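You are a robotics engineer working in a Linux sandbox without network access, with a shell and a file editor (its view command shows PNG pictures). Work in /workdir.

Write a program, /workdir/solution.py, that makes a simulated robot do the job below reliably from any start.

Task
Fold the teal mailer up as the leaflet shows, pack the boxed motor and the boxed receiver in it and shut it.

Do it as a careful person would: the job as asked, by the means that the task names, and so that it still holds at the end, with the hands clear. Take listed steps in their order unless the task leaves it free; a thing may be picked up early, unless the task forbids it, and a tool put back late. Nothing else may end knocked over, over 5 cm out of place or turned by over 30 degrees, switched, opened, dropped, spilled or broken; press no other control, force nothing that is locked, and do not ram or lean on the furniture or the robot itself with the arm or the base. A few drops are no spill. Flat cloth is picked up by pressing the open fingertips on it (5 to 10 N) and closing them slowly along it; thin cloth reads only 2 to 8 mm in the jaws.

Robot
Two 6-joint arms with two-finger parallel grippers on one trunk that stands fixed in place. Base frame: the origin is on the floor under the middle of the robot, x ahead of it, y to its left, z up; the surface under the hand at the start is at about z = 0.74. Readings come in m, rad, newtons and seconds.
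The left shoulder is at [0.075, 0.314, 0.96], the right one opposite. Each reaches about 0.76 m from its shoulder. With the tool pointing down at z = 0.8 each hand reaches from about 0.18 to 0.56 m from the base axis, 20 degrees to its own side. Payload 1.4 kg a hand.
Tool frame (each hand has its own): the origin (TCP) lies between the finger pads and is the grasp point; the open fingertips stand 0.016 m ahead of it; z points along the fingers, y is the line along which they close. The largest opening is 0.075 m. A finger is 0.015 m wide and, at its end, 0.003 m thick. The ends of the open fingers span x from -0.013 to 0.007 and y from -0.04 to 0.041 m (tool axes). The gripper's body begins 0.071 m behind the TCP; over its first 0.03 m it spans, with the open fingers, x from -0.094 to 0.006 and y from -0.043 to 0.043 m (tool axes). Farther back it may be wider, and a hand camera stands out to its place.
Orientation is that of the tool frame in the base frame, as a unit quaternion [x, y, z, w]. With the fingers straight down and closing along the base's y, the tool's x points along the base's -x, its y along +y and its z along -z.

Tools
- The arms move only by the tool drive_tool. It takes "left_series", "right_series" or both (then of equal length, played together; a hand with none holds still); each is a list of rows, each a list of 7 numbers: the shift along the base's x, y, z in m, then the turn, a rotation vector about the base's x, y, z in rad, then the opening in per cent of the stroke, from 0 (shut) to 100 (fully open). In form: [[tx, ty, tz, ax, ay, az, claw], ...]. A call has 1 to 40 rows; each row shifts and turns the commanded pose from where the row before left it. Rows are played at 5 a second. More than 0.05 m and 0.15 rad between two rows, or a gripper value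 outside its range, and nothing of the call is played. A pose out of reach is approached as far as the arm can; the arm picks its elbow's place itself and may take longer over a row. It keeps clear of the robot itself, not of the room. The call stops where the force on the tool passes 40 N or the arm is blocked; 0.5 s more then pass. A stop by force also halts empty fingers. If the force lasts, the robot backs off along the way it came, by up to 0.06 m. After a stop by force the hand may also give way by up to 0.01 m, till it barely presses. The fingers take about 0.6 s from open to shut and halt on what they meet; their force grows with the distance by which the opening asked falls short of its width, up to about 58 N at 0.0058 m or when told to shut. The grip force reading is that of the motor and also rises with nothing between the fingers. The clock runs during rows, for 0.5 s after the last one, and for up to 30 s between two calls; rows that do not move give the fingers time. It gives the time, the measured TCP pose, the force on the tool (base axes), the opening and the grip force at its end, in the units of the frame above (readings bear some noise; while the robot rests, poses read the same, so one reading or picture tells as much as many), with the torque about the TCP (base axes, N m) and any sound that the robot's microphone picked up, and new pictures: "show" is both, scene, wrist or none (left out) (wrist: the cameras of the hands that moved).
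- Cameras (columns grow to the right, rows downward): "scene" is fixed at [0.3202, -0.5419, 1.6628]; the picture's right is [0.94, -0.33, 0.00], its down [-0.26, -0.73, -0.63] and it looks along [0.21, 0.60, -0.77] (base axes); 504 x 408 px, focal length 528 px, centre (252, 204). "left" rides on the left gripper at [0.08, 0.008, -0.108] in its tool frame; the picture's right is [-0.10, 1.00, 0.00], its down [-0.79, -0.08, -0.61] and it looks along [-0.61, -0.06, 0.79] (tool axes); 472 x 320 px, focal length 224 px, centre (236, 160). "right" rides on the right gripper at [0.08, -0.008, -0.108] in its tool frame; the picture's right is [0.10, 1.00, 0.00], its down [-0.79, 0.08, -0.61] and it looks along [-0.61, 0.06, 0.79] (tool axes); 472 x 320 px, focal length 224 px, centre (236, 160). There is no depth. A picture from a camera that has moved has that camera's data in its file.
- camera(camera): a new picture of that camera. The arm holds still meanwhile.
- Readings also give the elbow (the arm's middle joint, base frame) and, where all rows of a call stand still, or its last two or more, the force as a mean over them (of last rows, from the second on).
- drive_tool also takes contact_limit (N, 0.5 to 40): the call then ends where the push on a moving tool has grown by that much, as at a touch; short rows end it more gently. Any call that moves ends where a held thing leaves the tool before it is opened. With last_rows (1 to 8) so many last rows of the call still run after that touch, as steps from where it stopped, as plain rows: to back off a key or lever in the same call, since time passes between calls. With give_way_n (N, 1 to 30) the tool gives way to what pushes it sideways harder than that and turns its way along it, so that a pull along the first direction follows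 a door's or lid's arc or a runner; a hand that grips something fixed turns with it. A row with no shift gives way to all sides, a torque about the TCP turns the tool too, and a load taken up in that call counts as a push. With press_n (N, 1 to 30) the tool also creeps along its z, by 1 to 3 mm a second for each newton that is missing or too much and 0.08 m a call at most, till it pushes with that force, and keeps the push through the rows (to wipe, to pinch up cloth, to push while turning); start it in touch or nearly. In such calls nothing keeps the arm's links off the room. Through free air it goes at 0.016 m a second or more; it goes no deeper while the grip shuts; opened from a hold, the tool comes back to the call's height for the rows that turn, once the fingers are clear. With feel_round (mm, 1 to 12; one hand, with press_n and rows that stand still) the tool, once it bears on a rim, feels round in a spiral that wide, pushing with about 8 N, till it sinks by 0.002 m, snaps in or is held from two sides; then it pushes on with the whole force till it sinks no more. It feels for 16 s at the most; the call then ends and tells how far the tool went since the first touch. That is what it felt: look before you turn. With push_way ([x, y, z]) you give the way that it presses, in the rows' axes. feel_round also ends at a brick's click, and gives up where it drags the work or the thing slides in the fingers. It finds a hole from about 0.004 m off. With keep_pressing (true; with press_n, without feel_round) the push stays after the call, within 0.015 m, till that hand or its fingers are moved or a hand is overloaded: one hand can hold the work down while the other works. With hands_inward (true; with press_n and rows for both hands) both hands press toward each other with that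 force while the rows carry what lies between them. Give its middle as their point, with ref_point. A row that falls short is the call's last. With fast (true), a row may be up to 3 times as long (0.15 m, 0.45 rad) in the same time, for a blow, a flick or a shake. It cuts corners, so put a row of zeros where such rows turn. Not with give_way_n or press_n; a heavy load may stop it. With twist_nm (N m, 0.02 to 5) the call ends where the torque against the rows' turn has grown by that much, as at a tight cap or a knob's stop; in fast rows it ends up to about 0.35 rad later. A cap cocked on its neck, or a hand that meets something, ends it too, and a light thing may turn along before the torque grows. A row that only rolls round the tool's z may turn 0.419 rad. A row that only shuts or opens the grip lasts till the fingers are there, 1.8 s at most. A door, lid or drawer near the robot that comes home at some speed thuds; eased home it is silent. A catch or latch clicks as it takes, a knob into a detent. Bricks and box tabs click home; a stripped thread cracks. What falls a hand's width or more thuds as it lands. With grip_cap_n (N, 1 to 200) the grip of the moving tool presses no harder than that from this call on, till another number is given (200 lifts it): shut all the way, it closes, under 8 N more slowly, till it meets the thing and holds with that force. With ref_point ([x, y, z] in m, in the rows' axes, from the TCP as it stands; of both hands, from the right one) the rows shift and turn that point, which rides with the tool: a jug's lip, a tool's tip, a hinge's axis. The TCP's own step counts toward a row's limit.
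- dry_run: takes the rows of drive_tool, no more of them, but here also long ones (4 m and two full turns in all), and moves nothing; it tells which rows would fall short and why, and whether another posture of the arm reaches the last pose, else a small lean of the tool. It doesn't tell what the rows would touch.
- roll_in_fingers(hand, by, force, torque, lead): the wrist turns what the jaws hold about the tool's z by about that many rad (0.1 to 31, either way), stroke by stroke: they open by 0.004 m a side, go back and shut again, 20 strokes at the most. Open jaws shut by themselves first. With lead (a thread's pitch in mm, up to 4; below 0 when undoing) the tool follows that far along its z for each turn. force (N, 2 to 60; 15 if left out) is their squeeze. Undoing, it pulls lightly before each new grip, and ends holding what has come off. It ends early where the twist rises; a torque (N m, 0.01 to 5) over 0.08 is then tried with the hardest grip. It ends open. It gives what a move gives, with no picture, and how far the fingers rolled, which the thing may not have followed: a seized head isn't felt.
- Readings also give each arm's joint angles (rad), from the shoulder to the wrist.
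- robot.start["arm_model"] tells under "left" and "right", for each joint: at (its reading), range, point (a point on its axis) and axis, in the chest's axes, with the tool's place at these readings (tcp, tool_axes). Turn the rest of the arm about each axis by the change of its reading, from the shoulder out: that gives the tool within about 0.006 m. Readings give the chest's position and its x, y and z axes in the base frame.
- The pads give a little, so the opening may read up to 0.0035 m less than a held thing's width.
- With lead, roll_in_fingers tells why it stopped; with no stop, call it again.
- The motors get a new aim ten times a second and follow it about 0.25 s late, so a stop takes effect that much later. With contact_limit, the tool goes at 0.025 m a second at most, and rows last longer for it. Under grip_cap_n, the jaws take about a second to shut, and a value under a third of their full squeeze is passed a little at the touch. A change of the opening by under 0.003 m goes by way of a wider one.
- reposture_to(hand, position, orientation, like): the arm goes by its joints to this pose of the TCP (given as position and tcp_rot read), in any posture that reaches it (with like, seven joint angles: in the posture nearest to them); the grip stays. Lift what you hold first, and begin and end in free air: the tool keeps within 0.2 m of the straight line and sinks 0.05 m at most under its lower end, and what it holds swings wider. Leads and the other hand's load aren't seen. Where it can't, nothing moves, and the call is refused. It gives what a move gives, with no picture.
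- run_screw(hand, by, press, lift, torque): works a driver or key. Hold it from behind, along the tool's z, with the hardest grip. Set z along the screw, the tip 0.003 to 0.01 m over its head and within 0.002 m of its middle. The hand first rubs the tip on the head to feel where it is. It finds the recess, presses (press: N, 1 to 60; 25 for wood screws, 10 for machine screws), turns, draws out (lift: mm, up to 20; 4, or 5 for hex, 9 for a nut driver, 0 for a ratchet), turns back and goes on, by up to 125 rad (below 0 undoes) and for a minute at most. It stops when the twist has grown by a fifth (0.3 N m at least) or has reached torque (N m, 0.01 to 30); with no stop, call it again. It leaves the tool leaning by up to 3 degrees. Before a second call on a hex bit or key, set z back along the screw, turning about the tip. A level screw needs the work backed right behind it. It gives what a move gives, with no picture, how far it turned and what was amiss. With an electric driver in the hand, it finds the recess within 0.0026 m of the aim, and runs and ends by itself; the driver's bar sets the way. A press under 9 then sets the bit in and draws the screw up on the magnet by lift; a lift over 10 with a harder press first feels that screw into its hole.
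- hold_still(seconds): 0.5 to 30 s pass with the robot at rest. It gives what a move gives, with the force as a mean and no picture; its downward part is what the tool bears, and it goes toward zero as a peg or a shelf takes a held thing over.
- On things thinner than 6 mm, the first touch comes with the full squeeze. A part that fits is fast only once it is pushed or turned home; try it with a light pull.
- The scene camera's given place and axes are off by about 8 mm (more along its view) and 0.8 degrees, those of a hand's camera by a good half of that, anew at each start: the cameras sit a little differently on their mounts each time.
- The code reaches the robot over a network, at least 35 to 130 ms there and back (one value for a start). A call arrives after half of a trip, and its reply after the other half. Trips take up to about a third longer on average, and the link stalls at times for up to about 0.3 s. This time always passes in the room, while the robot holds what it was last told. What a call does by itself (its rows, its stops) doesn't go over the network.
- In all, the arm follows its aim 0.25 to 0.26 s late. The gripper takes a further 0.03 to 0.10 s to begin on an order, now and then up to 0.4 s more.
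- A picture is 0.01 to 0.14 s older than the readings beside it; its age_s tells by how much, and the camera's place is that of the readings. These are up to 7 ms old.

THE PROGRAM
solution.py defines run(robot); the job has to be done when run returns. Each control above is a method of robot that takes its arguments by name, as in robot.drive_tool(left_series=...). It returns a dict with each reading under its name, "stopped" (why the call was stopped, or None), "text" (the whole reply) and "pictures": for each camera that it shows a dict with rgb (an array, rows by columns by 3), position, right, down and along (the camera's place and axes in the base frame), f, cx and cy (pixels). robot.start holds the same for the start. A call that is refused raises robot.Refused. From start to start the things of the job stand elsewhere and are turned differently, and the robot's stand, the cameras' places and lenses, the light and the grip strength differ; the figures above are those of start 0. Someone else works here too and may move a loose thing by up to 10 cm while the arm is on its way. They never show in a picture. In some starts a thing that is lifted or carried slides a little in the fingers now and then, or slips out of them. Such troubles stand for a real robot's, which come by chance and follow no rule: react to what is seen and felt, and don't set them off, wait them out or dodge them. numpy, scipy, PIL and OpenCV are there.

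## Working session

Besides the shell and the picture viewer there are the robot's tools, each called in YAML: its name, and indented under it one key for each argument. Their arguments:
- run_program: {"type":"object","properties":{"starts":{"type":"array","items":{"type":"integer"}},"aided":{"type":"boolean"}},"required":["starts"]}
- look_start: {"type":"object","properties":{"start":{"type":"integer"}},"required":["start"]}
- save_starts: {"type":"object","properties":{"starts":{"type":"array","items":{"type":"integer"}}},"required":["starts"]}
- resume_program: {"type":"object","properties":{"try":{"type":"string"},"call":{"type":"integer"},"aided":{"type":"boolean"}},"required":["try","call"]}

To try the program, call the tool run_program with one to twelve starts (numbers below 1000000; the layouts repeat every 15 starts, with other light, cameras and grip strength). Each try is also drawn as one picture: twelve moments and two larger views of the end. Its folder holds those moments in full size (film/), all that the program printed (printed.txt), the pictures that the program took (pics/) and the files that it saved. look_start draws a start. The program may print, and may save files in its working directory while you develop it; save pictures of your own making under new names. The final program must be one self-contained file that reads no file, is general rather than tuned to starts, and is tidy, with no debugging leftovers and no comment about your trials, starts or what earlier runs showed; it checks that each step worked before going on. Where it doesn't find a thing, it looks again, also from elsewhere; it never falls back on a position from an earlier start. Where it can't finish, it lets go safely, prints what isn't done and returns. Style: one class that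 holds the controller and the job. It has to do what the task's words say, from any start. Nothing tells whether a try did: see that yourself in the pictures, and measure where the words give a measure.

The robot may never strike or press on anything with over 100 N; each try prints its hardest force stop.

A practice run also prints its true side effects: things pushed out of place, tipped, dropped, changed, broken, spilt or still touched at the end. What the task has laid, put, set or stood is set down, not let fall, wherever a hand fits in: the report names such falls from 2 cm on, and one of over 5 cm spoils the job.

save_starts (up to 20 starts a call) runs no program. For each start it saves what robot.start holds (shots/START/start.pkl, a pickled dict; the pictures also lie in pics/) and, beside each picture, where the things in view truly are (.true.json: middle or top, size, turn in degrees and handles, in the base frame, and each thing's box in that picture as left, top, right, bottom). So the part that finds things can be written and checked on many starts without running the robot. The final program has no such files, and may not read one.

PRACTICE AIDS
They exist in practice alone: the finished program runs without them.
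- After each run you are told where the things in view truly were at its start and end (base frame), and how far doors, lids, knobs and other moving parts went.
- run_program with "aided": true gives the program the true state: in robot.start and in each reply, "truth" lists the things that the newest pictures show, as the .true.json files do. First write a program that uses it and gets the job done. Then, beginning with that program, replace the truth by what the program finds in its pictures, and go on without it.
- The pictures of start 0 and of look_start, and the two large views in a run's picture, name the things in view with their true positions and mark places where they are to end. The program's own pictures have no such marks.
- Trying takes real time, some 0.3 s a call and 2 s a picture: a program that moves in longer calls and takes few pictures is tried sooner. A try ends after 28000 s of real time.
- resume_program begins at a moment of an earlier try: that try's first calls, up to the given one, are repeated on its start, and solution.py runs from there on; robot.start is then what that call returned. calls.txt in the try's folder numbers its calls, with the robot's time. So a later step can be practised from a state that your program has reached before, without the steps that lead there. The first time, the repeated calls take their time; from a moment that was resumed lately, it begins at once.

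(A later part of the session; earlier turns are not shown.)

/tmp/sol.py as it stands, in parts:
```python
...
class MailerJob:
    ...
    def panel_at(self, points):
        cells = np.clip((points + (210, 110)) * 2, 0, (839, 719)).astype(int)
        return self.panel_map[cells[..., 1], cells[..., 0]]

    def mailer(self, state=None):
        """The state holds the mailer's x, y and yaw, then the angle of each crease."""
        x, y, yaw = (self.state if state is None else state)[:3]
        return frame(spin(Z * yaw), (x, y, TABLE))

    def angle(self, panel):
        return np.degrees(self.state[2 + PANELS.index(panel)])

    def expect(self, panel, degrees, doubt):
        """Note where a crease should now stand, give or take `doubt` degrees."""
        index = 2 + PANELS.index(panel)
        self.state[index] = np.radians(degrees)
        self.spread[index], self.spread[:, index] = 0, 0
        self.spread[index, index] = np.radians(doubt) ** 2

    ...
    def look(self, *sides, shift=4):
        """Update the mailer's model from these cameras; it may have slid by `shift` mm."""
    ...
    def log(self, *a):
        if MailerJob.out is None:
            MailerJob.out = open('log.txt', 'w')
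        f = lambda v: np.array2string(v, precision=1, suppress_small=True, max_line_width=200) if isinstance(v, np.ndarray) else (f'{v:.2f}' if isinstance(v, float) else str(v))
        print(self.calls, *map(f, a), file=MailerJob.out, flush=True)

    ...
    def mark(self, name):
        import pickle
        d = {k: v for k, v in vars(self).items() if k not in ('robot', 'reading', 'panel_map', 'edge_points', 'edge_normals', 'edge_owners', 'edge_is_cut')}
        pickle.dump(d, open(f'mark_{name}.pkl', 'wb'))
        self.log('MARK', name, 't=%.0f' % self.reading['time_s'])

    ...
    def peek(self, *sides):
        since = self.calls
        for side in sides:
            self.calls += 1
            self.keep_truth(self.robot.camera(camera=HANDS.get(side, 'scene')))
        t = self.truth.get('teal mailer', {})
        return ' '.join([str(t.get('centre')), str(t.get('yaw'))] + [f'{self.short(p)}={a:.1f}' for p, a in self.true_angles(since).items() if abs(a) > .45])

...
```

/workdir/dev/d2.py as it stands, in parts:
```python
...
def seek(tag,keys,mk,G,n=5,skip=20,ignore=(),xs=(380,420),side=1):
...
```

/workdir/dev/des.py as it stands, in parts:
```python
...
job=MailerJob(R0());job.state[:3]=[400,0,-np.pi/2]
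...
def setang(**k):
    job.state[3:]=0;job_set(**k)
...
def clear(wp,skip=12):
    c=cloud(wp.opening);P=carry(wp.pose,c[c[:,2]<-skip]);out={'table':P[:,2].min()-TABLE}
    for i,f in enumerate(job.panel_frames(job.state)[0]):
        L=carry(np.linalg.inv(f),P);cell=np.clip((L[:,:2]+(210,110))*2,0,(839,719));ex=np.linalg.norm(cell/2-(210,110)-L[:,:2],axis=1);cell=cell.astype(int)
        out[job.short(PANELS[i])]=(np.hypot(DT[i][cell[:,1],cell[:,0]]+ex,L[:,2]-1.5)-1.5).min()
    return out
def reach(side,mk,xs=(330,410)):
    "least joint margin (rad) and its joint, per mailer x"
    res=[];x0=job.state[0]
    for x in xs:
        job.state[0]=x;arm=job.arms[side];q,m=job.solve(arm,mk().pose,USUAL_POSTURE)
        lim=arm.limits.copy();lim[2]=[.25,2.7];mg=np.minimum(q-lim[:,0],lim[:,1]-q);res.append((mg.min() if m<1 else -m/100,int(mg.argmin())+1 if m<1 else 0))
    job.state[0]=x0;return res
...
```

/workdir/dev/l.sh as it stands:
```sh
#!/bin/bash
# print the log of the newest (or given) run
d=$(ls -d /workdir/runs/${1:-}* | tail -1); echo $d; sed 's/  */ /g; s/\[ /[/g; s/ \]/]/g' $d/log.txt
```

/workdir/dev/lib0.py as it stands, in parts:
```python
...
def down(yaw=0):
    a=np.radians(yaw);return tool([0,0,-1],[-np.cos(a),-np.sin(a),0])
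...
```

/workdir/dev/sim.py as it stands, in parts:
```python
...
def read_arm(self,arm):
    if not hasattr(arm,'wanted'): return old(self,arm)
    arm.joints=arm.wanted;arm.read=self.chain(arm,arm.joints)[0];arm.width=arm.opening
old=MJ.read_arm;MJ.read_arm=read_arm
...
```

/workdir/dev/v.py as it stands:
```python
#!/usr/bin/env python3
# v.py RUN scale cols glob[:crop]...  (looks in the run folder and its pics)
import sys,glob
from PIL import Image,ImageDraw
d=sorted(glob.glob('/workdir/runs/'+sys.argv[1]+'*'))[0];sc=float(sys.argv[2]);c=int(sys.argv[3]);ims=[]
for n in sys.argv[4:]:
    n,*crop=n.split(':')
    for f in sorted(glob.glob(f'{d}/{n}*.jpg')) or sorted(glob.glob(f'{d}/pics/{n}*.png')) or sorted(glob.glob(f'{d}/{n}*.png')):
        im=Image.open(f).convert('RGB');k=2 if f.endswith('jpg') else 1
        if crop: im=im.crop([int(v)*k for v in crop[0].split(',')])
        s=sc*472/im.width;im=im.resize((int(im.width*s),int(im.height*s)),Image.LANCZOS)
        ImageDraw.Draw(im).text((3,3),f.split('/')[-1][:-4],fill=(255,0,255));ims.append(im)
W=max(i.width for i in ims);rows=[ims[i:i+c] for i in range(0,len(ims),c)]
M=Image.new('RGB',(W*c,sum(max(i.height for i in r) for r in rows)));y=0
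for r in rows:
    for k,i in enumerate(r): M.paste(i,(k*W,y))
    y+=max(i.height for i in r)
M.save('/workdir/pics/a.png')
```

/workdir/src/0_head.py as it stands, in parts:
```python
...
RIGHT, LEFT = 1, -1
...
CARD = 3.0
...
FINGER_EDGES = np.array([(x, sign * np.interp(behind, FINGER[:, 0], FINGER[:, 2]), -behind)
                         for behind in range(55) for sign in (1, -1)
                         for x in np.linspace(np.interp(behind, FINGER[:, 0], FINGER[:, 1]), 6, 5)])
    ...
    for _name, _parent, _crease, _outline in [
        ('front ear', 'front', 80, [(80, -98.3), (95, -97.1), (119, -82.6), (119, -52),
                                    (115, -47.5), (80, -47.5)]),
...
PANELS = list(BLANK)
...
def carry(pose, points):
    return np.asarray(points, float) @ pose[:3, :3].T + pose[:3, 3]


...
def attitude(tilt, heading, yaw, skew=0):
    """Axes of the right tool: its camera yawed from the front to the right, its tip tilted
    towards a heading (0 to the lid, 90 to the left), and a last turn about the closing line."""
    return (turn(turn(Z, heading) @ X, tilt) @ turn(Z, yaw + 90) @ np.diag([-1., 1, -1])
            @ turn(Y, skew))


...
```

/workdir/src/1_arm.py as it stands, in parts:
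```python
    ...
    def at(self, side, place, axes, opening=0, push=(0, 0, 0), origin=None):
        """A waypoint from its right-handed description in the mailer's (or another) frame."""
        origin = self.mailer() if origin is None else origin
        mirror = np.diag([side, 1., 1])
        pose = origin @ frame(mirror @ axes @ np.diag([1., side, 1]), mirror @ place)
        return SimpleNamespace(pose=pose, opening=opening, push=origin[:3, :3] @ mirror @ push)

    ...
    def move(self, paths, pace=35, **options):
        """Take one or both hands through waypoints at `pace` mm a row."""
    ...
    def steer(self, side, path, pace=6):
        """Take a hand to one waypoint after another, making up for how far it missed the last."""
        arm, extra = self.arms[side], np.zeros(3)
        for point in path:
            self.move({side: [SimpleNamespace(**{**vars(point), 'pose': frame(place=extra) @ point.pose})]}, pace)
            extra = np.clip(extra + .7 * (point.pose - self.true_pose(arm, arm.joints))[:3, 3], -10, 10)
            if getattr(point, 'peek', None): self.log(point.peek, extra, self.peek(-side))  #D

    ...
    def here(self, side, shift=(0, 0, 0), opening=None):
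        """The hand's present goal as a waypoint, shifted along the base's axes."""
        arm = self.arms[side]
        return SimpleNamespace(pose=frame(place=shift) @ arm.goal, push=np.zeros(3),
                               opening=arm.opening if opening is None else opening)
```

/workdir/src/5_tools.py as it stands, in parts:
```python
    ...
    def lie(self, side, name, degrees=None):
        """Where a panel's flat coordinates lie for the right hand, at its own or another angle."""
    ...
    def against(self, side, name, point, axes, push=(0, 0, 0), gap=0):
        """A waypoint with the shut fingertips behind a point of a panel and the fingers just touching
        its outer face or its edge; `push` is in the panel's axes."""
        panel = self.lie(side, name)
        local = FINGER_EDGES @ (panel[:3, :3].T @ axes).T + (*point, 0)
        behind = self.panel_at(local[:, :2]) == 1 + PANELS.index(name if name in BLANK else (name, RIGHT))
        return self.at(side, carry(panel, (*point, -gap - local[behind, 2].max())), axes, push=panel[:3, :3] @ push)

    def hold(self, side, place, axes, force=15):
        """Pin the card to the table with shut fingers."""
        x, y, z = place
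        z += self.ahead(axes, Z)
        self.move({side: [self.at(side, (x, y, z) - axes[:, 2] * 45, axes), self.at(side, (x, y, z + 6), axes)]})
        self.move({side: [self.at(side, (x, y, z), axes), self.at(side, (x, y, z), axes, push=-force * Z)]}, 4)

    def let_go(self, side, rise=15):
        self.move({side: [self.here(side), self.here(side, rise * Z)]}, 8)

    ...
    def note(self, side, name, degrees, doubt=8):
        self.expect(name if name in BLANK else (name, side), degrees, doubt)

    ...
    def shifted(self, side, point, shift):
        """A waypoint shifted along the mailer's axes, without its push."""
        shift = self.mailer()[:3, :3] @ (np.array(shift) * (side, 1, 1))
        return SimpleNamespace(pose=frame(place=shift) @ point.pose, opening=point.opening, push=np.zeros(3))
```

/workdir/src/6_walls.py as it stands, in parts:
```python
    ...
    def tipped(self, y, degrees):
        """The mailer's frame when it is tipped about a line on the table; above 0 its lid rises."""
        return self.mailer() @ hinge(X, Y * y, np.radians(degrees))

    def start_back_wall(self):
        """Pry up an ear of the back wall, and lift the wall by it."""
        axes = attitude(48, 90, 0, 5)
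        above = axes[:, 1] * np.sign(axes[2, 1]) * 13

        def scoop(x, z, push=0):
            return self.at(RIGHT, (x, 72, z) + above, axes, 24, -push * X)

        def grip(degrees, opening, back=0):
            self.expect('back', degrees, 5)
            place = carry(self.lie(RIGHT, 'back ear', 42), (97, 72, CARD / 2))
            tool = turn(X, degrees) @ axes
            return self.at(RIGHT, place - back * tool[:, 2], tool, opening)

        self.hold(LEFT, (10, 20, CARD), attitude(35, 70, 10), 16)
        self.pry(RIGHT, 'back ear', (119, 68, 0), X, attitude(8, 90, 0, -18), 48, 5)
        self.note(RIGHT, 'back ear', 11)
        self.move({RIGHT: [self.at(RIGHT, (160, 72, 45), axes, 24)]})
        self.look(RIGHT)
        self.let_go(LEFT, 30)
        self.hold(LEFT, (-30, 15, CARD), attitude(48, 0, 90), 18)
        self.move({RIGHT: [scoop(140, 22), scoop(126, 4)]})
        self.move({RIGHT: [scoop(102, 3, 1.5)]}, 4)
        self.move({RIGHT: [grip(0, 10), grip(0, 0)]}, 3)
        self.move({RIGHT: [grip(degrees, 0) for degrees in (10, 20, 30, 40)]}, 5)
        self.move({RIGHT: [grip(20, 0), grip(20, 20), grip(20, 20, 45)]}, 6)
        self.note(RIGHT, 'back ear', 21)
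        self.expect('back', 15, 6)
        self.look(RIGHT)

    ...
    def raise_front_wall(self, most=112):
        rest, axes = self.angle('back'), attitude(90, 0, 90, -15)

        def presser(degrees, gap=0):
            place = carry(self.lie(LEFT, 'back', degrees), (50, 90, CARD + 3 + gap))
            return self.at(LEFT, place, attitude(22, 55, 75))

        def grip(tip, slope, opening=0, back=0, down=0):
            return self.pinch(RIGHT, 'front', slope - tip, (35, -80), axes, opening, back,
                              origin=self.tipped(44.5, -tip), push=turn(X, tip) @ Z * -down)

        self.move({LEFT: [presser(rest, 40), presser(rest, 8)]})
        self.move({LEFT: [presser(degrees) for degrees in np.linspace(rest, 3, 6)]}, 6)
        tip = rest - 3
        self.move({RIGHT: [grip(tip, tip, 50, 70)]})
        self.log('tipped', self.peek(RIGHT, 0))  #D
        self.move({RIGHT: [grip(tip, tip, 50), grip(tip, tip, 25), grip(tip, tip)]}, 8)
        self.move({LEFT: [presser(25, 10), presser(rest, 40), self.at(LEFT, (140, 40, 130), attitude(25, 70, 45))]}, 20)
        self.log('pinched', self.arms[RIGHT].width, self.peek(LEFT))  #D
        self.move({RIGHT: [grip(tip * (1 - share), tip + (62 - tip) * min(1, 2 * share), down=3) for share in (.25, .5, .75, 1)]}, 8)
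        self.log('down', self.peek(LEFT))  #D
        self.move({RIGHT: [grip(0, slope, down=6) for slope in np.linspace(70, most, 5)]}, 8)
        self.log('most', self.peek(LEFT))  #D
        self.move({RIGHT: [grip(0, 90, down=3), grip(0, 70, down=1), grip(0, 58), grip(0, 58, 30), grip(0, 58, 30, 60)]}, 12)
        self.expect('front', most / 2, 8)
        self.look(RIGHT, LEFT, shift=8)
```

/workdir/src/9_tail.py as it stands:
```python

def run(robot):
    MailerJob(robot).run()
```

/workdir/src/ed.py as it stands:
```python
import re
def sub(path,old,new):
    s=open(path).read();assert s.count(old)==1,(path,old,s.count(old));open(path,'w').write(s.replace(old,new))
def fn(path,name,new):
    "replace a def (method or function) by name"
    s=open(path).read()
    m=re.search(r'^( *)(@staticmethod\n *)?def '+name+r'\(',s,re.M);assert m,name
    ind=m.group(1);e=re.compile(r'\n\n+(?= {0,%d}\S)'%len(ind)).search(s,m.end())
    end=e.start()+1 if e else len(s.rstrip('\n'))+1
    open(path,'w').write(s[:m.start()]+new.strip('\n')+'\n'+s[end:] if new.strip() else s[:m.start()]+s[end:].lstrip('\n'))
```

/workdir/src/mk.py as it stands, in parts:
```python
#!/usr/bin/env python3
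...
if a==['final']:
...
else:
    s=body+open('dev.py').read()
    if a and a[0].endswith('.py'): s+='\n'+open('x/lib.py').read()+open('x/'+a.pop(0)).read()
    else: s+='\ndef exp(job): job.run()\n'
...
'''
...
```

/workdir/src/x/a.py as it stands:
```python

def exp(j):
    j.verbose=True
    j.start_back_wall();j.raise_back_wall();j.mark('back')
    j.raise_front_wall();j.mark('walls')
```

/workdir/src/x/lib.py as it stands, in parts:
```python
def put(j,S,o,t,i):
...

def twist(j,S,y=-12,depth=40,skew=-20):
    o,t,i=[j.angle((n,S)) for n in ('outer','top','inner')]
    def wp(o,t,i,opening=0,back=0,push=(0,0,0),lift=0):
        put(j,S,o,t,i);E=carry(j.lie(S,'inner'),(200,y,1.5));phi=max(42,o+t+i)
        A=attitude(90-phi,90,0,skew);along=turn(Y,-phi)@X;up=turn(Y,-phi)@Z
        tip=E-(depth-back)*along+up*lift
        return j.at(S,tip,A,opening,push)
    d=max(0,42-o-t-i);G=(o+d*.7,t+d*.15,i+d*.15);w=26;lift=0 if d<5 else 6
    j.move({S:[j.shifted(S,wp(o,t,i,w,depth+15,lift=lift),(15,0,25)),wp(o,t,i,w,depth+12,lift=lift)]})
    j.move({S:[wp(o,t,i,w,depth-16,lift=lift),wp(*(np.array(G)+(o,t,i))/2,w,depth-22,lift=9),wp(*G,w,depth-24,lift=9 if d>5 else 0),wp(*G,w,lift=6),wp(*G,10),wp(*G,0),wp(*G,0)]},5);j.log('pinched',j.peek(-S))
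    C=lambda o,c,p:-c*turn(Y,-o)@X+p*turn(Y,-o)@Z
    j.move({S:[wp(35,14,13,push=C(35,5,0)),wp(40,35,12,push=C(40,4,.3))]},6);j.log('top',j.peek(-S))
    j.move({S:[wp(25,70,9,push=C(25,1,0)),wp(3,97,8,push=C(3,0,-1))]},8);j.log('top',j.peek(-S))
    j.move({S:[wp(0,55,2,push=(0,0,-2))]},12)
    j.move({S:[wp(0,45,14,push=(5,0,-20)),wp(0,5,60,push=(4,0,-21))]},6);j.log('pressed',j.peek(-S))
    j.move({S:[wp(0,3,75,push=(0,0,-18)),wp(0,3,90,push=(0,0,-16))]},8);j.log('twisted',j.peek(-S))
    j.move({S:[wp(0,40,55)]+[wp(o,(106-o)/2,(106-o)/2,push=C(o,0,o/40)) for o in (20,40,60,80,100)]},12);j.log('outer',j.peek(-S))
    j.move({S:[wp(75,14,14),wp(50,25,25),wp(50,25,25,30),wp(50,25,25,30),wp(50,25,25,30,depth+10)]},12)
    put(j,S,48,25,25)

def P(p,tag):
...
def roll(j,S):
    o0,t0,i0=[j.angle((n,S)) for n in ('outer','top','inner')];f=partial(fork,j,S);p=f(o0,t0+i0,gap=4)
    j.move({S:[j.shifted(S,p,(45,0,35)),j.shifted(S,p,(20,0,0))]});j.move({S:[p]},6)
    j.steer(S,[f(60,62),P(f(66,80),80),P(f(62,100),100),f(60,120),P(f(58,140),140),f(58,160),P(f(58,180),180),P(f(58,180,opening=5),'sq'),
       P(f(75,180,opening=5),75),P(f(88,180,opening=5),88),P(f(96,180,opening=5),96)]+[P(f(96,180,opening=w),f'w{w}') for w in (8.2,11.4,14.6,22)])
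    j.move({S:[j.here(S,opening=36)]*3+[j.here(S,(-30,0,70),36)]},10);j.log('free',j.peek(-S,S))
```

```bash
cd /workdir; cd dev; cat > f1.py <<'E'
from d2 import *
import itertools
def contact(name,point,A):
    panel=job.lie(1,name);local=FINGER_EDGES@(panel[:3,:3].T@A).T+(*point,0)
    b=job.panel_at(local[:,:2])==1+PANELS.index((name,1));k=np.argmax(np.where(b,local[:,2],-99))
    return abs(local[k,1])-44.5,local[k,0]-80,-FINGER_EDGES[k,2]
for name,sh,pt in (('front ear','Rfe',(108,-66)),('back ear','Rbe',(108,66))):
    G=[]
    for g in itertools.product((20,35,48,58),(30,50,70,90,105,120),(-30,0,30,60,90,120),(0,-20,-35)):
        ok=True
        for e in (0,40,80,112):
            setang(front=60,back=52,lid=8,**{sh:e});u,v,s=contact(name,pt,attitude(*g))
            ok&=v>22 and u<1.05*v and s<26
        if ok: G.append(g)
    print(len(G))
    keys=[dict(front=w+8,back=w,lid=8,**{sh:e}) for e,w in ((0,47),(25,56),(70,54),(112,45))]
    seek(name,keys,lambda g:job.against(1,name,pt,attitude(*g)),G,n=14,skip=8,ignore=(sh,))
E
time python3 f1.py
```

```text
92
front ear (35, 90, -30, 0) c1.7table m0.36J3 | (48, 105, -30, -20) c1.9table m0.25J3 | (35, 70, -30, 0) c3.4table m0.15J3 | (35, 90, -30, -20) c4.3table m0.08J3 | (48, 120, 0, -20) c0.2table m0.37J3
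44
back ear 
real	0m12.085s
user	0m11.508s
sys	0m0.350s
```

```bash
cd /workdir/dev; cat > f1.py <<'E'
from d2 import *
import itertools
def contact(name,point,A):
    panel=job.lie(1,name);local=FINGER_EDGES@(panel[:3,:3].T@A).T+(*point,0)
    b=job.panel_at(local[:,:2])==1+PANELS.index((name,1));k=np.argmax(np.where(b,local[:,2],-99))
    return abs(local[k,1])-44.5,local[k,0]-80,-FINGER_EDGES[k,2]
def row(name,sh,pt,g,es=(0,25,50,80,112)):
    out=[]
    for e in es:
        w=np.interp(e,(0,25,70,112),(47,56,54,45));setang(front=w+8,back=w,lid=8,**{sh:e});A=attitude(*g)
        mk=lambda:job.against(1,name,pt,A);c=clear(mk(),0);c.pop(sh);k=min(c,key=c.get)
        out.append('%d: u%d v%d s%d %s%d m%.2f'%(e,*contact(name,pt,A),k,c[k],min(reach(1,mk,(380,420)))[0]))
    print(pt,g,' | '.join(out))
for g in [(35,90,-30,0),(45,100,-30,-15),(45,90,-15,-15),(50,100,0,-25),(40,90,100,0)]: row('front ear','Rfe',(108,-66),g)
for pt in ((108,68),(110,74)):
  for g in [(55,90,-15,-25),(55,105,0,-20),(55,90,-30,-35),(58,100,-20,-25),(60,90,0,-20),(60,80,0,-20)]: row('back ear','Rbe',pt,g)
E
time python3 f1.py
```

```text
(108, -66) (35, 90, -30, 0) 0: u29 v39 s23 table2 m0.36 | 25: u18 v38 s6 Ro16 m0.48 | 50: u18 v38 s4 Ro23 m0.55 | 80: u26 v25 s0 front24 m0.58 | 112: u26 v28 s0 front23 m0.58
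(108, -66) (45, 100, -30, -15) 0: u38 v38 s26 table5 m0.25 | 25: u23 v39 s9 Ro17 m0.35 | 50: u18 v39 s4 Ro24 m0.42 | 80: u25 v25 s0 front23 m0.45 | 112: u26 v28 s0 front22 m0.45
(108, -66) (45, 90, -15, -15) 0: u23 v38 s13 table6 m0.08 | 25: u23 v38 s6 Ro18 m0.18 | 50: u21 v39 s4 front24 m0.24 | 80: u25 v23 s0 front22 m0.28 | 112: u25 v26 s0 front21 m0.27
(108, -66) (50, 100, 0, -25) 0: u26 v39 s14 table4 m0.02 | 25: u25 v39 s7 Ro18 m0.11 | 50: u23 v38 s4 Ro24 m0.17 | 80: u25 v23 s0 front22 m0.20 | 112: u25 v25 s0 front20 m0.20
(108, -66) (40, 90, 100, 0) 0: u50 v19 s24 table2 m0.17 | 25: u44 v27 s16 Ro17 m0.27 | 50: u41 v33 s14 Ro21 m0.33 | 80: u37 v38 s11 front25 m0.40 | 112: u27 v29 s0 front23 m0.42
(108, 68) (55, 90, -15, -25) 0: u34 v39 s31 table-3 m0.60 | 25: u30 v38 s16 Ro16 m0.47 | 50: u27 v38 s11 Ro25 m0.40 | 80: u21 v31 s0 back26 m0.37 | 112: u21 v33 s0 back20 m0.40
(108, 68) (55, 105, 0, -20) 0: u32 v39 s22 table3 m0.67 | 25: u30 v39 s14 Ro18 m0.67 | 50: u21 v30 s0 Rw15 m0.67 | 80: u21 v33 s0 Rw3 m0.68 | 112: u29 v24 s0 Rw-1 m0.70
(108, 68) (55, 90, -30, -35) 0: u40 v34 s37 table-7 m0.52 | 25: u35 v39 s22 Ro16 m0.38 | 50: u30 v39 s14 Ro25 m0.32 | 80: u23 v30 s0 back28 m0.29 | 112: u22 v33 s0 back23 m0.33
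(108, 68) (58, 100, -20, -25) 0: u38 v39 s28 table-1 m0.78 | 25: u34 v39 s17 table18 m0.66 | 50: u23 v29 s0 Ro25 m0.60 | 80: u23 v32 s0 Rw20 m0.56 | 112: u22 v34 s0 Rw9 m0.59
(108, 68) (60, 90, 0, -20) 0: u26 v39 s21 table-3 m0.63 | 25: u26 v39 s13 Ri11 m0.52 | 50: u21 v30 s0 Ri20 m0.46 | 80: u20 v32 s0 Rw23 m0.43 | 112: u20 v33 s0 Rw18 m0.45
(108, 68) (60, 80, 0, -20) 0: u23 v38 s23 table-9 m0.49 | 25: u24 v39 s14 Ri6 m0.37 | 50: u22 v39 s10 Ri15 m0.30 | 80: u20 v31 s0 Ri21 m0.28 | 112: u19 v33 s0 back20 m0.30
(110, 74) (55, 90, -15, -25) 0: u37 v39 s26 table3 m0.60 | 25: u35 v39 s14 Ro23 m0.47 | 50: u32 v39 s9 Rw29 m0.41 | 80: u27 v33 s0 Rw26 m0.38 | 112: u27 v35 s0 back22 m0.41
(110, 74) (55, 105, 0, -20) 0: u37 v39 s19 table9 m0.66 | 25: u34 v38 s11 Rw21 m0.66 | 50: u27 v32 s0 Rw13 m0.67 | 80: u27 v35 s0 Rw3 m0.68 | 112: u35 v26 s0 Rw-1 m0.70
(110, 74) (55, 90, -30, -35) 0: u40 v34 s28 table2 m0.50 | 25: u38 v38 s18 Ro23 m0.39 | 50: u34 v38 s11 back30 m0.32 | 80: u29 v32 s0 back30 m0.30 | 112: u28 v35 s0 back25 m0.34
(110, 74) (58, 100, -20, -25) 0: u39 v37 s20 table6 m0.78 | 25: u38 v39 s14 table24 m0.67 | 50: u29 v31 s0 Rw27 m0.61 | 80: u29 v34 s0 Rw19 m0.57 | 112: u28 v36 s0 Rw8 m0.60
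(110, 74) (60, 90, 0, -20) 0: u31 v39 s18 table2 m0.63 | 25: u31 v39 s11 Ri17 m0.53 | 50: u27 v32 s0 Ri26 m0.46 | 80: u26 v34 s0 Rw24 m0.43 | 112: u26 v35 s0 Rw17 m0.46
(110, 74) (60, 80, 0, -20) 0: u28 v39 s20 table-3 m0.49 | 25: u29 v38 s11 Ri12 m0.37 | 50: u28 v39 s8 Ri21 m0.31 | 80: u26 v33 s0 Ri27 m0.28 | 112: u25 v35 s0 back22 m0.31
real	0m6.373s
user	0m6.429s
sys	0m0.152s
```

```bash
cd /workdir/src; python3 - <<'E'
from ed import *
s=open('6_walls.py').read()
s=s.replace('''        def presser(degrees, gap=0):
            place = carry(self.lie(LEFT, 'back', degrees), (50, 90, CARD + 3 + gap))
            return self.at(LEFT, place, attitude(22, 55, 75))

''','')
s=s.replace('''        self.move({LEFT: [presser(rest, 40), presser(rest, 8)]})
        self.move({LEFT: [presser(degrees) for degrees in np.linspace(rest, 3, 6)]}, 6)
        tip = rest - 3
''','''        tip = rest - 3
        release = self.tip_up(LEFT, 50, tip)
''')
s=s.replace("[presser(25, 10), presser(rest, 40), self.at(LEFT","release + [self.at(LEFT")
s=s.replace('''    def start_back_wall(self):''','''    def tip_up(self, side, x, degrees):
        """Tip the mailer's front up by pressing the leaning back wall down. Gives the way back."""
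        def presser(share, gap=0):
            place = carry(self.lie(side, 'back', self.angle('back') - share * degrees), (x, 90, CARD + 3 + gap))
            return self.at(side, place, attitude(22, 55, 75))

        self.move({side: [presser(0, 40), presser(0, 8)]})
        self.move({side: [presser(share) for share in np.linspace(0, 1, 6)]}, 6)
        return [presser(.5), presser(0, 5), presser(0, 40)]

    def start_back_wall(self):''')
s+='''    def fold_ear(self, side, wall):
        """Push an ear round from behind, past square."""
        name, rest = wall + ' ear', self.angle(wall)
        point, first, last = {'front': ((108, -66), (40, 92, -25, -8), (40, 92, -25, -8)),
                              'back': ((109, 72), (55, 102, -5, -21), (55, 90, -15, -25))}[wall]
        start = self.angle((name, side))

        def poker(degrees, force=0, gap=0):
            self.note(side, name, degrees)
            self.expect(wall, rest + force * 6 * np.cos(np.radians(degrees)), 3)
            axes = attitude(*np.add(first, np.clip(degrees / 45, 0, 1) * np.subtract(last, first)))
            return self.against(side, name, point, axes, force * Z, gap)

        behind = poker(start, gap=5)
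        self.move({side: [self.shifted(side, behind, (60, -10, 50)), self.shifted(side, behind, (32, 0, 6))]})
        self.move({side: [behind]}, 6)
        self.move({side: [poker(degrees, 1.8) for degrees in np.linspace(start + 8, 112, 10)]}, 6)
        self.log(name, self.peek(side))  #D
        self.move({side: [poker(90, .9), poker(67), poker(54, gap=4)]}, 10)
        self.move({side: [self.shifted(side, poker(54, gap=4), (45, -5, 30))]})
        self.look(side)

    def pin(self, side):
        """Hold the mailer's floor down for the other hand."""
        self.hold(side, (28, -6, CARD), attitude(40, 85, 10), 16)

    def stand_by(self, side):
        self.move({side: [self.at(side, (190, -20, 130), attitude(30, 70, 20))]})

    def fold_ears(self, side):
        self.stand_by(side)
        self.move({-side: [self.at(-side, (70, -6, 100), attitude(35, 80, 10))]})
        self.pin(-side)
        for wall in ('front', 'back'):
            self.fold_ear(side, wall)
        self.let_go(-side, 70)

'''
open('6_walls.py','w').write(s)
s=open('x/lib.py').read()
a=s.index("    o,t,i=[j.angle((n,S)) for n in ('outer','top','inner')]");b=s.index("    def wp(o,t,i,opening=0,back=0")
s=s[:a]+s[b:]
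a=s.index("    d=max(0,42-o-t-i)");b=s.index("    C=lambda o,c,p")
s=s[:a]+'''    G=(30,6,6);w=26
    under=wp(8,1,1,64,depth-21,lift=30.5);put(j,S,0,0,0)
    j.move({S:[j.shifted(S,under,(80,0,30))]});j.look(S)
    under=wp(8,1,1,64,depth-21,lift=30.5)
    j.move({-S:[j.at(-S,(40,30,110),attitude(25,55,60))]})
    release=j.tip_up(-S,28,30)
    j.move({S:[j.shifted(S,under,(30,0,2)),under]},12);j.log('under',j.peek(S))
    j.move({-S:release},12);j.move({-S:[j.at(-S,(60,10,100),attitude(35,80,10))]});j.pin(-S);j.log('pinned',j.peek(-S))
    j.move({S:[wp(18,4,4,w,depth-22,lift=10),wp(*G,w,depth-24,lift=9),wp(*G,w,lift=6),wp(*G,10),wp(*G,0),wp(*G,0)]},5);j.log('pinched',j.peek(-S))
'''+s[b:]
open('x/lib.py','w').write(s)
open('x/a.py','w').write('''
def exp(j):
    j.fold_ears(RIGHT);j.fold_ears(LEFT);j.stand_by(LEFT);j.stand_by(RIGHT);j.look(RIGHT,LEFT);j.mark('ears')
    twist(j,RIGHT);j.look(RIGHT);j.mark('twisted')
''')
E
./mk.py a.py 064 walls; ../dev/sim.py
```

```text
resume runs/064_start11 101
ok t=128
```

resume_program:
  try: "runs/064_start11"
  call: 101
  aided: true

```text
start 11: the program ran to its end; ended at 296 s after 69 calls; force stops 0; side effects: mb box is still touched; picture: runs/065_start11/film.png
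truly, at the start (base frame, m): teal mailer middle [0.485, -0.05, 0.741], turned -88.0 degrees; boxed motor middle [0.521, 0.229, 0.75], turned -107.0 degrees; teal mailer inside top [0.489, -0.05, 0.743], turned -88.0 degrees; boxed receiver middle [0.601, -0.247, 0.748], turned -136.0 degrees; stubby aerial middle [0.418, 0.51, 0.761], turned -90.0 degrees; pink drone battery middle [0.42, 0.42, 0.753], turned -93.0 degrees; red thumb nut middle [0.416, -0.503, 0.747], turned -90.0 degrees; red thumb nut middle [0.416, -0.555, 0.747], turned -90.0 degrees; purple thumb nut middle [0.418, 0.563, 0.748], turned -90.0 degrees; guard post middle [0.49, -0.515, 0.784], turned -90.0 degrees; guard post middle [0.49, -0.56, 0.784], turned -90.0 degrees; brass spacer block middle [0.416, -0.635, 0.746], turned -87.0 degrees; guard post middle [0.49, -0.605, 0.784], turned -90.0 degrees; yellow push-on propeller middle [0.548, 0.408, 0.748], turned -39.0 degrees; red push-on propeller middle [0.548, 0.533, 0.748], turned -70.0 degrees; top plate middle [0.418, 0.725, 0.746], turned -88.0 degrees
truly, at the end (base frame, m): teal mailer middle [0.42, 0.01, 0.741], turned -89.0 degrees; boxed motor middle [0.521, 0.229, 0.75], turned -107.0 degrees; teal mailer inside top [0.424, 0.01, 0.743], turned -89.0 degrees; boxed receiver middle [0.601, -0.247, 0.748], turned -136.0 degrees; teal mailer front wall middle [0.358, 0.009, 0.763], turned to 51.0 degrees (shut 90.0, open 0.0); teal mailer back wall middle [0.486, 0.011, 0.761], turned to 42.9 degrees (shut 90.0, open 0.0); teal mailer left front ear middle [0.369, 0.102, 0.772], turned to 50.2 degrees (shut 90.0, open 0.0); teal mailer left outer wall middle [0.419, 0.122, 0.742], turned to 0.4 degrees (shut 90.0, open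 0.0); teal mailer left back ear middle [0.472, 0.102, 0.771], turned to 55.6 degrees (shut 90.0, open 0.0); teal mailer right front ear middle [0.372, -0.082, 0.772], turned to 52.6 degrees (shut 90.0, open 0.0); teal mailer right outer wall middle [0.422, -0.102, 0.742], turned to 0.0 degrees (shut 90.0, open 0.0); teal mailer right back ear middle [0.475, -0.081, 0.771], turned to 50.5 degrees (shut 90.0, open 0.0); teal mailer right wall top middle [0.422, -0.134, 0.742], turned to -0.2 degrees (shut 90.0, open 0.0); teal mailer left wall top middle [0.418, 0.154, 0.742], turned to -0.0 degrees (shut 90.0, open 0.0); teal mailer right inner wall middle [0.422, -0.164, 0.742], turned to 0.2 degrees (shut 90.0, open 0.0); teal mailer lid middle [0.534, 0.012, 0.813], turned to 7.1 degrees (shut 90.0, open 0.0)
truly, parts that move: teal mailer left inner wall turns from 90 (shut) to 0 (open) degrees: -0 at the start, -0 to -0 on the way, -0 at the end; teal mailer right inner wall turns from 90 (shut) to 0 (open) degrees: -0 at the start, -0.2 to 0.2 on the way, 0.2 at the end; teal mailer left wall top turns from 90 (shut) to 0 (open) degrees: -0 at the start, -0 to -0 on the way, -0 at the end; teal mailer right wall top turns from 90 (shut) to 0 (open) degrees: -0 at the start, -0.4 to 0.4 on the way, -0.2 at the end; teal mailer right outer wall turns from 90 (shut) to 0 (open) degrees: 0 at the start, -0.1 to 0.4 on the way, 0 at the end; teal mailer left outer wall turns from 90 (shut) to 0 (open) degrees: 0 at the start, 0 to 0.4 on the way, 0.4 at the end; teal mailer right front ear turns from 90 (shut) to 0 (open) degrees: 0 at the start, 0 to 105.1 on the way, 52.6 at the end; teal mailer left front ear turns from 90 (shut) to 0 (open) degrees: 0 at the start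, 0 to 104.2 on the way, 50.2 at the end
```

```bash
cd /workdir; dev/l.sh | awk '!/^[0-9]+ [lr] \[/ || /stop|heard|OOR|GAP/ || $1>150'
```

```text
/workdir/runs/065_start11
109 front ear [0.408, -0.017, 0.741] -89.0 front=50.7 back=45.2 lid=7.7 Rfe=105.1 Rbe=20.7
112 LOOK [1] 0.92/167 [406.9 -2.3] -86.5 d [-2.1 0.6] front=51(51) back=45(45) lid=8(8) Rfe=55(53) Rbe=21(21)
116 back ear [0.408, -0.017, 0.741] -89.0 front=50.9 back=41.6 Rfe=52.7 Rbe=108.2
119 LOOK [1] 0.91/145 [407.1 -2.7] -86.4 d [0.2 -0.4] front=51(51) back=41(42) lid=8 Rfe=53(53) Rbe=54~8(54)
128 front ear [0.408, -0.017, 0.741] -89.0 front=51.0 back=41.7 lid=7.7 Rfe=52.7 Rbe=53.7 Lfe=104.2
131 LOOK [-1] 0.86/182 [406.7 -3.4] -87.1 d [-0.4 -0.7] front=52(51) back=41(42) lid=8(8) Rfe=53(53) Rbe=54~8(54) Lfe=54(52)
135 back ear [0.408, -0.017, 0.741] -89.0 front=50.9 back=43.5 lid=7.7 Rfe=52.6 Rbe=50.5 Lfe=51.7 Lbe=112.3
138 LOOK [-1] 0.91/151 [406.7 -3.1] -87.3 d [0. 0.3] front=51(51) back=44(44) lid=8(8) Rfe=53(53) Rbe=50~8(50) Lfe=54 Lbe=56~8(56)
143 LOOK [1, -1] 0.89/489 [407.1 -3.7] -87.0 d [0.3 -0.6] front=51 back=44 lid=8 Rfe=54(53) Rbe=51~6(50) Lfe=53(52) Lbe=56~8(56)
143 MARK ears t=246
145 LOOK [1] 0.86/258 [407.1 -2.1] -86.5 d [0.1 1.6] front=51 back=44 lid=8 Rfe=53(53) Rbe=52(50) Lfe=52(52) Lbe=58~6(56)
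150 under [0.429, 0.011, 0.768] -89.0 front=50.9 back=43.3 lid=7.2 Rfe=52.6 Rbe=50.5 Lbe=55.6
151 l [28.5 45.1 62.4] e [0.5 -1.2 -2.8] F [0. -0.1 0.6] w0
152 l [60.5 10.2 98.7] e [0.5 0.2 -1.3] F [-0.3 0.2 -0.2] w0
153 l [27.8 -4.7 11.8] e [-0.2 1.3 0.2] F [0.2 -0.2 0.2] w0
154 l [30.4 -7.3 0.5] e [2.4 -1.3 -5.1] F [0.6 -0.2 -14.4] w0
155 pinned [0.42, 0.01, 0.741] -89.0 front=51.0 back=42.9 lid=7.1 Rfe=52.6 Rbe=50.5 Lfe=50.2 Lbe=55.6
156 r [147.9 -13.8 41.2] e [0.2 -1.8 -1.5] F [0. 0.2 0.4] w0
157 pinched [0.42, 0.01, 0.741] -89.0 front=51.0 back=42.9 lid=7.1 Rfe=52.6 Rbe=50.5 Lfe=50.2 Lbe=55.6
158 r [114.4 -15.7 54.7] e [-14.9 -3.7 -3.] F [-0. -0.3 0.8] w0
159 top [0.42, 0.01, 0.741] -89.0 front=51.0 back=42.9 lid=7.1 Rfe=52.6 Rbe=50.5 Lfe=50.2 Lbe=55.6
160 r [134.4 -13.5 22.3] e [-0.5 -1.5 -1.2] F [0.2 0.4 -1.1] w0
161 top [0.42, 0.01, 0.741] -89.0 front=51.0 back=42.9 lid=7.1 Rfe=52.6 Rbe=50.5 Lfe=50.2 Lbe=55.6
162 r [154.8 -17.2 11.7] e [3.6 -5.2 -6.3] F [-0.2 0.7 0.7] w0
163 r [163.5 -23.2 3.1] e [10.9 -11.2 -10.7] F [2.8 0.2 -18.9] w0
164 pressed [0.42, 0.01, 0.742] -89.0 front=51.0 back=42.9 lid=7.1 Rfe=52.6 Rbe=50.5 Lfe=50.2 Lbe=55.6
165 r [158.9 -23.7 3.8] e [12.5 -11.7 -10.9] F [-1.3 -0.7 -11.1] w0
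166 twisted [0.42, 0.01, 0.741] -89.0 front=51.0 back=42.9 lid=7.1 Rfe=52.6 Rbe=50.5 Lfe=50.2 Lbe=55.6
167 r [53.4 -8.6 76.4] e [-14.7 3.4 -0.4] F [-0.4 0.3 -1.2] w0
168 outer [0.42, 0.01, 0.741] -89.0 front=51.0 back=42.9 Rfe=52.6 Rbe=50.5 Lfe=50.2 Lbe=55.6
169 r [110.8 -13.4 112.9] e [0.1 -1.4 -0.9] F [-0. 0.2 -0.3] w30
170 LOOK [1] 0.14/143 [414.3 -0.2] -84.6 d [7.2 1.9] front=51(51) back=43(43) lid=7(7) Rfe=53(53) Rbe=51(50) Ro=-3(0) Lfe=50(50) Lbe=56~6(56)
170 MARK twisted t=296
```

```bash
cd /workdir; ls runs/065*/pics | grep png | sed -n '14,20p' | tr '\n' ' '; dev/l.sh | sed -n '/^145/,/^150/p'; f=$(ls runs/065*/pics/*right.png | tail -2 | head -1); echo $f; dev/v.py 065 1.3 2 $(basename $f .png) v143_r
```

```text
189_left.png 192_left.png 194_left.png 196_left.png 199_left.png 202_left.png 204_left.png 145 LOOK [1] 0.86/258 [407.1 -2.1] -86.5 d [0.1 1.6] front=51 back=44 lid=8 Rfe=53(53) Rbe=52(50) Lfe=52(52) Lbe=58~6(56)
146 l [41.4 29.1 109.6] e [1.4 -0.9 -0.4] F [-0.4 0.2 -0.3] w0
147 l [26.7 69.5 43.6] e [-1.3 1. 1.5] F [-0.1 0.2 -0.5] w0
148 l [27.7 87.1 17.7] e [-0.3 -0.4 0.9] F [0.2 0.1 -0.] w0
149 r [162.9 -13.8 28.2] e [0.3 -1.8 -0.1] F [-0.5 0.4 -0.5] w64
150 under [0.429, 0.011, 0.768] -89.0 front=50.9 back=43.3 lid=7.2 Rfe=52.6 Rbe=50.5 Lbe=55.6
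runs/065_start11/pics/184_right.png
```

View /workdir/pics/a.png

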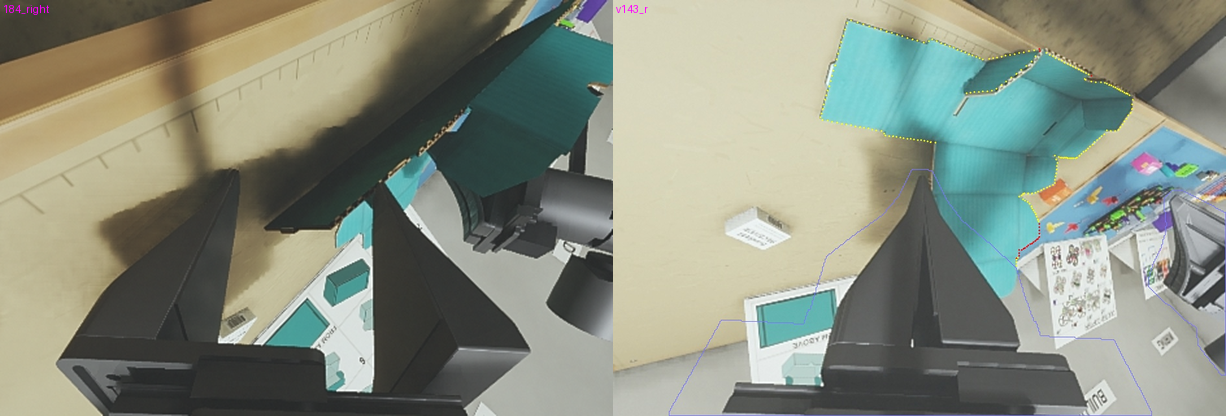

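```bash
cd /workdir/src; sed -i 's/wp(8,1,1,64,depth-21,lift=30.5)/wp(8,1,1,72,depth-21,lift=34.5)/; s/j.tip_up(-S,28,30)/j.tip_up(-S,28,21)/; s/def twist(j,S,y=-12/def twist(j,S,y=-16/' x/lib.py; cat > x/a.py <<'E'

def exp(j):
    j.verbose=False
    twist(j,RIGHT);j.look(RIGHT);j.mark('twisted');j.verbose=True
    roll(j,RIGHT);j.look(RIGHT);j.mark('rolled')
E
python3 - <<'E'
s=open('x/lib.py').read()
s=s[:s.index('    j.steer(S,[f(60,62)')]+'''    j.steer(S,[f(60,62),P(f(66,80),80),P(f(62,100),100),f(60,120)])
    for o,T in ((58,140),(58,160),(58,180)): j.move({S:[f(o,T,26)]},6);j.log(T,j.peek(-S))
    for o in (58,75,92): j.move({S:[f(o,180,24,opening=6)]},6);j.log(o,j.peek(-S))
    j.move({S:[f(90,180,24,opening=20)]*3},6);j.log('open',j.peek(-S))
    j.move({S:[j.here(S,opening=40)]*3+[j.here(S,(0,0,70),40)]},10);j.log('free',j.peek(-S,S));put(j,S,85,90,90)
'''
open('x/lib.py','w').write(s)
E
./mk.py a.py 065 ears; ../dev/sim.py
```

```text
resume runs/065_start11 143
ok t=74
```

resume_program:
  try: "runs/065_start11"
  call: 143
  aided: true

```text
start 11: the program crashed; ended at 295 s after 27 calls; force stops 0; side effects: mb box is still touched; picture: runs/066_start11/film.png
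truly, at the start (base frame, m): teal mailer middle [0.485, -0.05, 0.741], turned -88.0 degrees; boxed motor middle [0.521, 0.229, 0.75], turned -107.0 degrees; teal mailer inside top [0.489, -0.05, 0.743], turned -88.0 degrees; boxed receiver middle [0.601, -0.247, 0.748], turned -136.0 degrees; stubby aerial middle [0.418, 0.51, 0.761], turned -90.0 degrees; pink drone battery middle [0.42, 0.42, 0.753], turned -93.0 degrees; red thumb nut middle [0.416, -0.503, 0.747], turned -90.0 degrees; red thumb nut middle [0.416, -0.555, 0.747], turned -90.0 degrees; purple thumb nut middle [0.418, 0.563, 0.748], turned -90.0 degrees; guard post middle [0.49, -0.515, 0.784], turned -90.0 degrees; guard post middle [0.49, -0.56, 0.784], turned -90.0 degrees; brass spacer block middle [0.416, -0.635, 0.746], turned -87.0 degrees; guard post middle [0.49, -0.605, 0.784], turned -90.0 degrees; yellow push-on propeller middle [0.548, 0.408, 0.748], turned -39.0 degrees; red push-on propeller middle [0.548, 0.533, 0.748], turned -70.0 degrees; top plate middle [0.418, 0.725, 0.746], turned -88.0 degrees
truly, at the end (base frame, m): teal mailer middle [0.417, 0.004, 0.741], turned -90.0 degrees; boxed motor middle [0.521, 0.229, 0.75], turned -107.0 degrees; teal mailer inside top [0.421, 0.004, 0.743], turned -90.0 degrees; boxed receiver middle [0.601, -0.247, 0.748], turned -136.0 degrees; teal mailer front wall middle [0.354, 0.004, 0.763], turned to 51.1 degrees (shut 90.0, open 0.0); teal mailer back wall middle [0.482, 0.004, 0.761], turned to 43.2 degrees (shut 90.0, open 0.0); teal mailer left front ear middle [0.367, 0.096, 0.772], turned to 51.3 degrees (shut 90.0, open 0.0); teal mailer left outer wall middle [0.417, 0.116, 0.742], turned to 0.3 degrees (shut 90.0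, open 0.0); teal mailer left back ear middle [0.47, 0.095, 0.771], turned to 55.6 degrees (shut 90.0, open 0.0); teal mailer right front ear middle [0.367, -0.087, 0.772], turned to 52.5 degrees (shut 90.0, open 0.0); teal mailer left wall top middle [0.417, 0.148, 0.742], turned to -0.0 degrees (shut 90.0, open 0.0); teal mailer right wall top middle [0.417, -0.14, 0.742], turned to -0.1 degrees (shut 90.0, open 0.0); teal mailer right back ear middle [0.471, -0.088, 0.771], turned to 50.9 degrees (shut 90.0, open 0.0); teal mailer right outer wall middle [0.417, -0.108, 0.742], turned to 0.0 degrees (shut 90.0, open 0.0); teal mailer right inner wall middle [0.417, -0.171, 0.742], turned to 0.0 degrees (shut 90.0, open 0.0); teal mailer lid middle [0.53, 0.004, 0.814], turned to 7.1 degrees (shut 90.0, open 0.0)
truly, parts that move: teal mailer right front ear turns from 90 (shut) to 0 (open) degrees: 0 at the start, 0 to 105.5 on the way, 52.5 at the end; teal mailer front wall turns from 90 (shut) to 0 (open) degrees: 55.2 at the start, 50.8 to 55.2 on the way, 51.1 at the end; teal mailer left lid wing turns from 90 (shut) to 0 (open) degrees: 0.1 at the start, 0.1 to 0.1 on the way, 0.1 at the end; teal mailer left back ear turns from 90 (shut) to 0 (open) degrees: 0 at the start, 0 to 112 on the way, 55.6 at the end; teal mailer left wall top turns from 90 (shut) to 0 (open) degrees: -0 at the start, -0 to -0 on the way, -0 at the end; teal mailer right outer wall turns from 90 (shut) to 0 (open) degrees: 0.3 at the start, -0 to 0.3 on the way, 0 at the end; teal mailer left inner wall turns from 90 (shut) to 0 (open) degrees: -0 at the start, -0 to -0 on the way, -0 at the end; teal mailer left outer wall turns from 90 (shut) to 0 (open) degrees: 0.4 at the start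, 0.3 to 0.4 on the way, 0.3 at the end
Traceback (most recent call last):
  File "solution.py", line 1186, in run
    exp(job)
    ~~~^^^^^
  File "solution.py", line 1179, in exp
    roll(j,RIGHT);j.look(RIGHT);j.mark('rolled')
    ~~~~^^^^^^^^^
  File "solution.py", line 1169, in roll
    j.move({S:[j.shifted(S,p,(45,0,35)),j.shifted(S,p,(20,0,0))]});j.move({S:[p]},6)
    ~~~~~~^^^^^^^^^^^^^^^^^^^^^^^^^^^^^^^^^^^^^^^^^^^^^^^^^^^^^^^^
  File "solution.py", line 289, in move
    plans = {side: self.plan(self.arms[side], path, pace) for side, path in paths.items()}
                   ~~~~~~~~~^^^^^^^^^^^^^^^^^^^^^^^^^^^^^
  File "solution.py", line 271, in plan
    raise Failed('a move would go through the table')
<run_path>.Failed: a move would go through the table
```

```bash
cd /workdir; dev/l.sh | sed 's/, 0.74[12]\]/]/'
```

```text
/workdir/runs/066_start11
145 LOOK [1] 0.87/249 [407.2 -2.8] -86.6 d [0.1 0.9] front=51 back=44 lid=8 Rfe=53(53) Rbe=52(51) Lfe=53(53) Lbe=58~6(56)
150 under [0.429, 0.004, 0.772] -90.0 front=50.8 back=43.5 lid=7.2 Rfe=52.6 Rbe=51.0 Lfe=52.6 Lbe=55.7
155 pinned [0.417, 0.004] -90.0 front=51.1 back=43.2 lid=7.1 Rfe=52.6 Rbe=51.0 Lfe=51.4 Lbe=55.7
157 pinched [0.417, 0.004] -90.0 front=51.1 back=43.2 lid=7.1 Rfe=52.6 Rbe=51.0 Lfe=51.4 Lbe=55.7
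159 top [0.417, 0.004] -90.0 front=51.1 back=43.2 lid=7.1 Rfe=52.6 Rbe=51.0 Lfe=51.4 Lbe=55.7
161 top [0.417, 0.004] -90.0 front=51.1 back=43.2 lid=7.1 Rfe=52.6 Rbe=51.0 Lfe=51.4 Lbe=55.7
164 pressed [0.417, 0.004] -90.0 front=51.1 back=43.2 lid=7.1 Rfe=52.6 Rbe=51.0 Lfe=51.4 Lbe=55.6
166 twisted [0.417, 0.004] -90.0 front=51.1 back=43.2 lid=7.1 Rfe=52.6 Rbe=51.0 Lfe=51.4 Lbe=55.6
168 outer [0.417, 0.004] -90.0 front=51.1 back=43.2 lid=7.1 Rfe=52.6 Rbe=50.9 Lfe=51.3 Lbe=55.6
170 LOOK [1] 0.36/119 [412.1 1.9] -85.3 d [4.9 4.8] front=52(51) back=43(43) lid=7(7) Rfe=52(52) Rbe=51(51) Ro=-3(0) Lfe=51(51) Lbe=56~6(56)
170 MARK twisted t=295
```

```bash
cd /workdir/src; python3 - <<'E'
s=open('x/lib.py').read()
a=s.index("    G=(30,6,6);w=26");b=s.index("    j.move({S:[wp(18,4,4")
s=s[:a]+'''    G=(30,6,6);w=26
    def under(opening,dy):
        return j.shifted(S,wp(8,1,1,opening,depth-21,lift=opening/2-1.5),(0,dy-y,0))
    p=j.shifted(S,under(72,5),(80,0,30));put(j,S,0,0,0)
    j.move({S:[p]});j.look(S)
    j.move({-S:[j.at(-S,(40,30,110),attitude(25,55,60))]})
    release=j.tip_up(-S,28,j.angle('back')-5)
    j.move({S:[j.shifted(S,under(72,5),(30,0,2)),under(72,5)]},12);j.log('under',j.peek(S))
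    j.move({-S:release},12);j.log('released',j.peek(S))
    j.move({S:[under(w,dy) for w,dy in ((62,5),(52,3),(42,-2),(32,-6))]},12);j.log('lowered',j.peek(S))
    H=attitude(40,85,10);arc=lambda a:carry(np.linalg.inv(j.mailer())@j.tipped(44.5,-a),(28,-6,9))
    j.move({-S:[j.at(-S,(60,10,110),attitude(35,80,10)),j.at(-S,arc(30)-H[:,2]*35,H)]})
    j.move({-S:[j.at(-S,arc(a),H) for a in (30,20,10,0)]+[j.at(-S,(28,-6,6),H,push=-16*Z)]},6);j.log('pinned',j.peek(-S))
'''+s[b:]
s=s.replace("def twist(j,S,y=-16","def twist(j,S,y=-12").replace("j.log('pinched',j.peek(-S))","j.log('pinched',j.peek(-S));assert j.arms[S].width>1")
open('x/lib.py','w').write(s)
E
./mk.py a.py 065 ears; sed -i 's/arm.width=arm.opening$/arm.width=max(arm.opening,2.5)/' ../dev/sim.py; ../dev/sim.py
```

```text
resume runs/065_start11 143
Traceback (most recent call last):
  File "/workdir/src/../dev/sim.py", line 41, in <module>
    try: G['run'](r);print('ok t=%.0f'%r.t)
         ~~~~~~~~^^^
  File "/workdir/solution.py", line 1191, in run
    exp(job)
    ~~~^^^^^
  File "/workdir/solution.py", line 1183, in exp
    twist(j,RIGHT);j.look(RIGHT);j.mark('twisted');j.verbose=True
    ~~~~~^^^^^^^^^
  File "/workdir/solution.py", line 1146, in twist
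    j.move({S:[wp(18,4,4,w,depth-22,lift=10),wp(*G,w,depth-24,lift=9),wp(*G,w,lift=6),wp(*G,10),wp(*G,0),wp(*G,0)]},5);j.log('pinched',j.peek(-S));assert j.arms[S].width>1
                                                                                                                                                          ^^^^^^^^^^^^^^^^^
AssertionError
```

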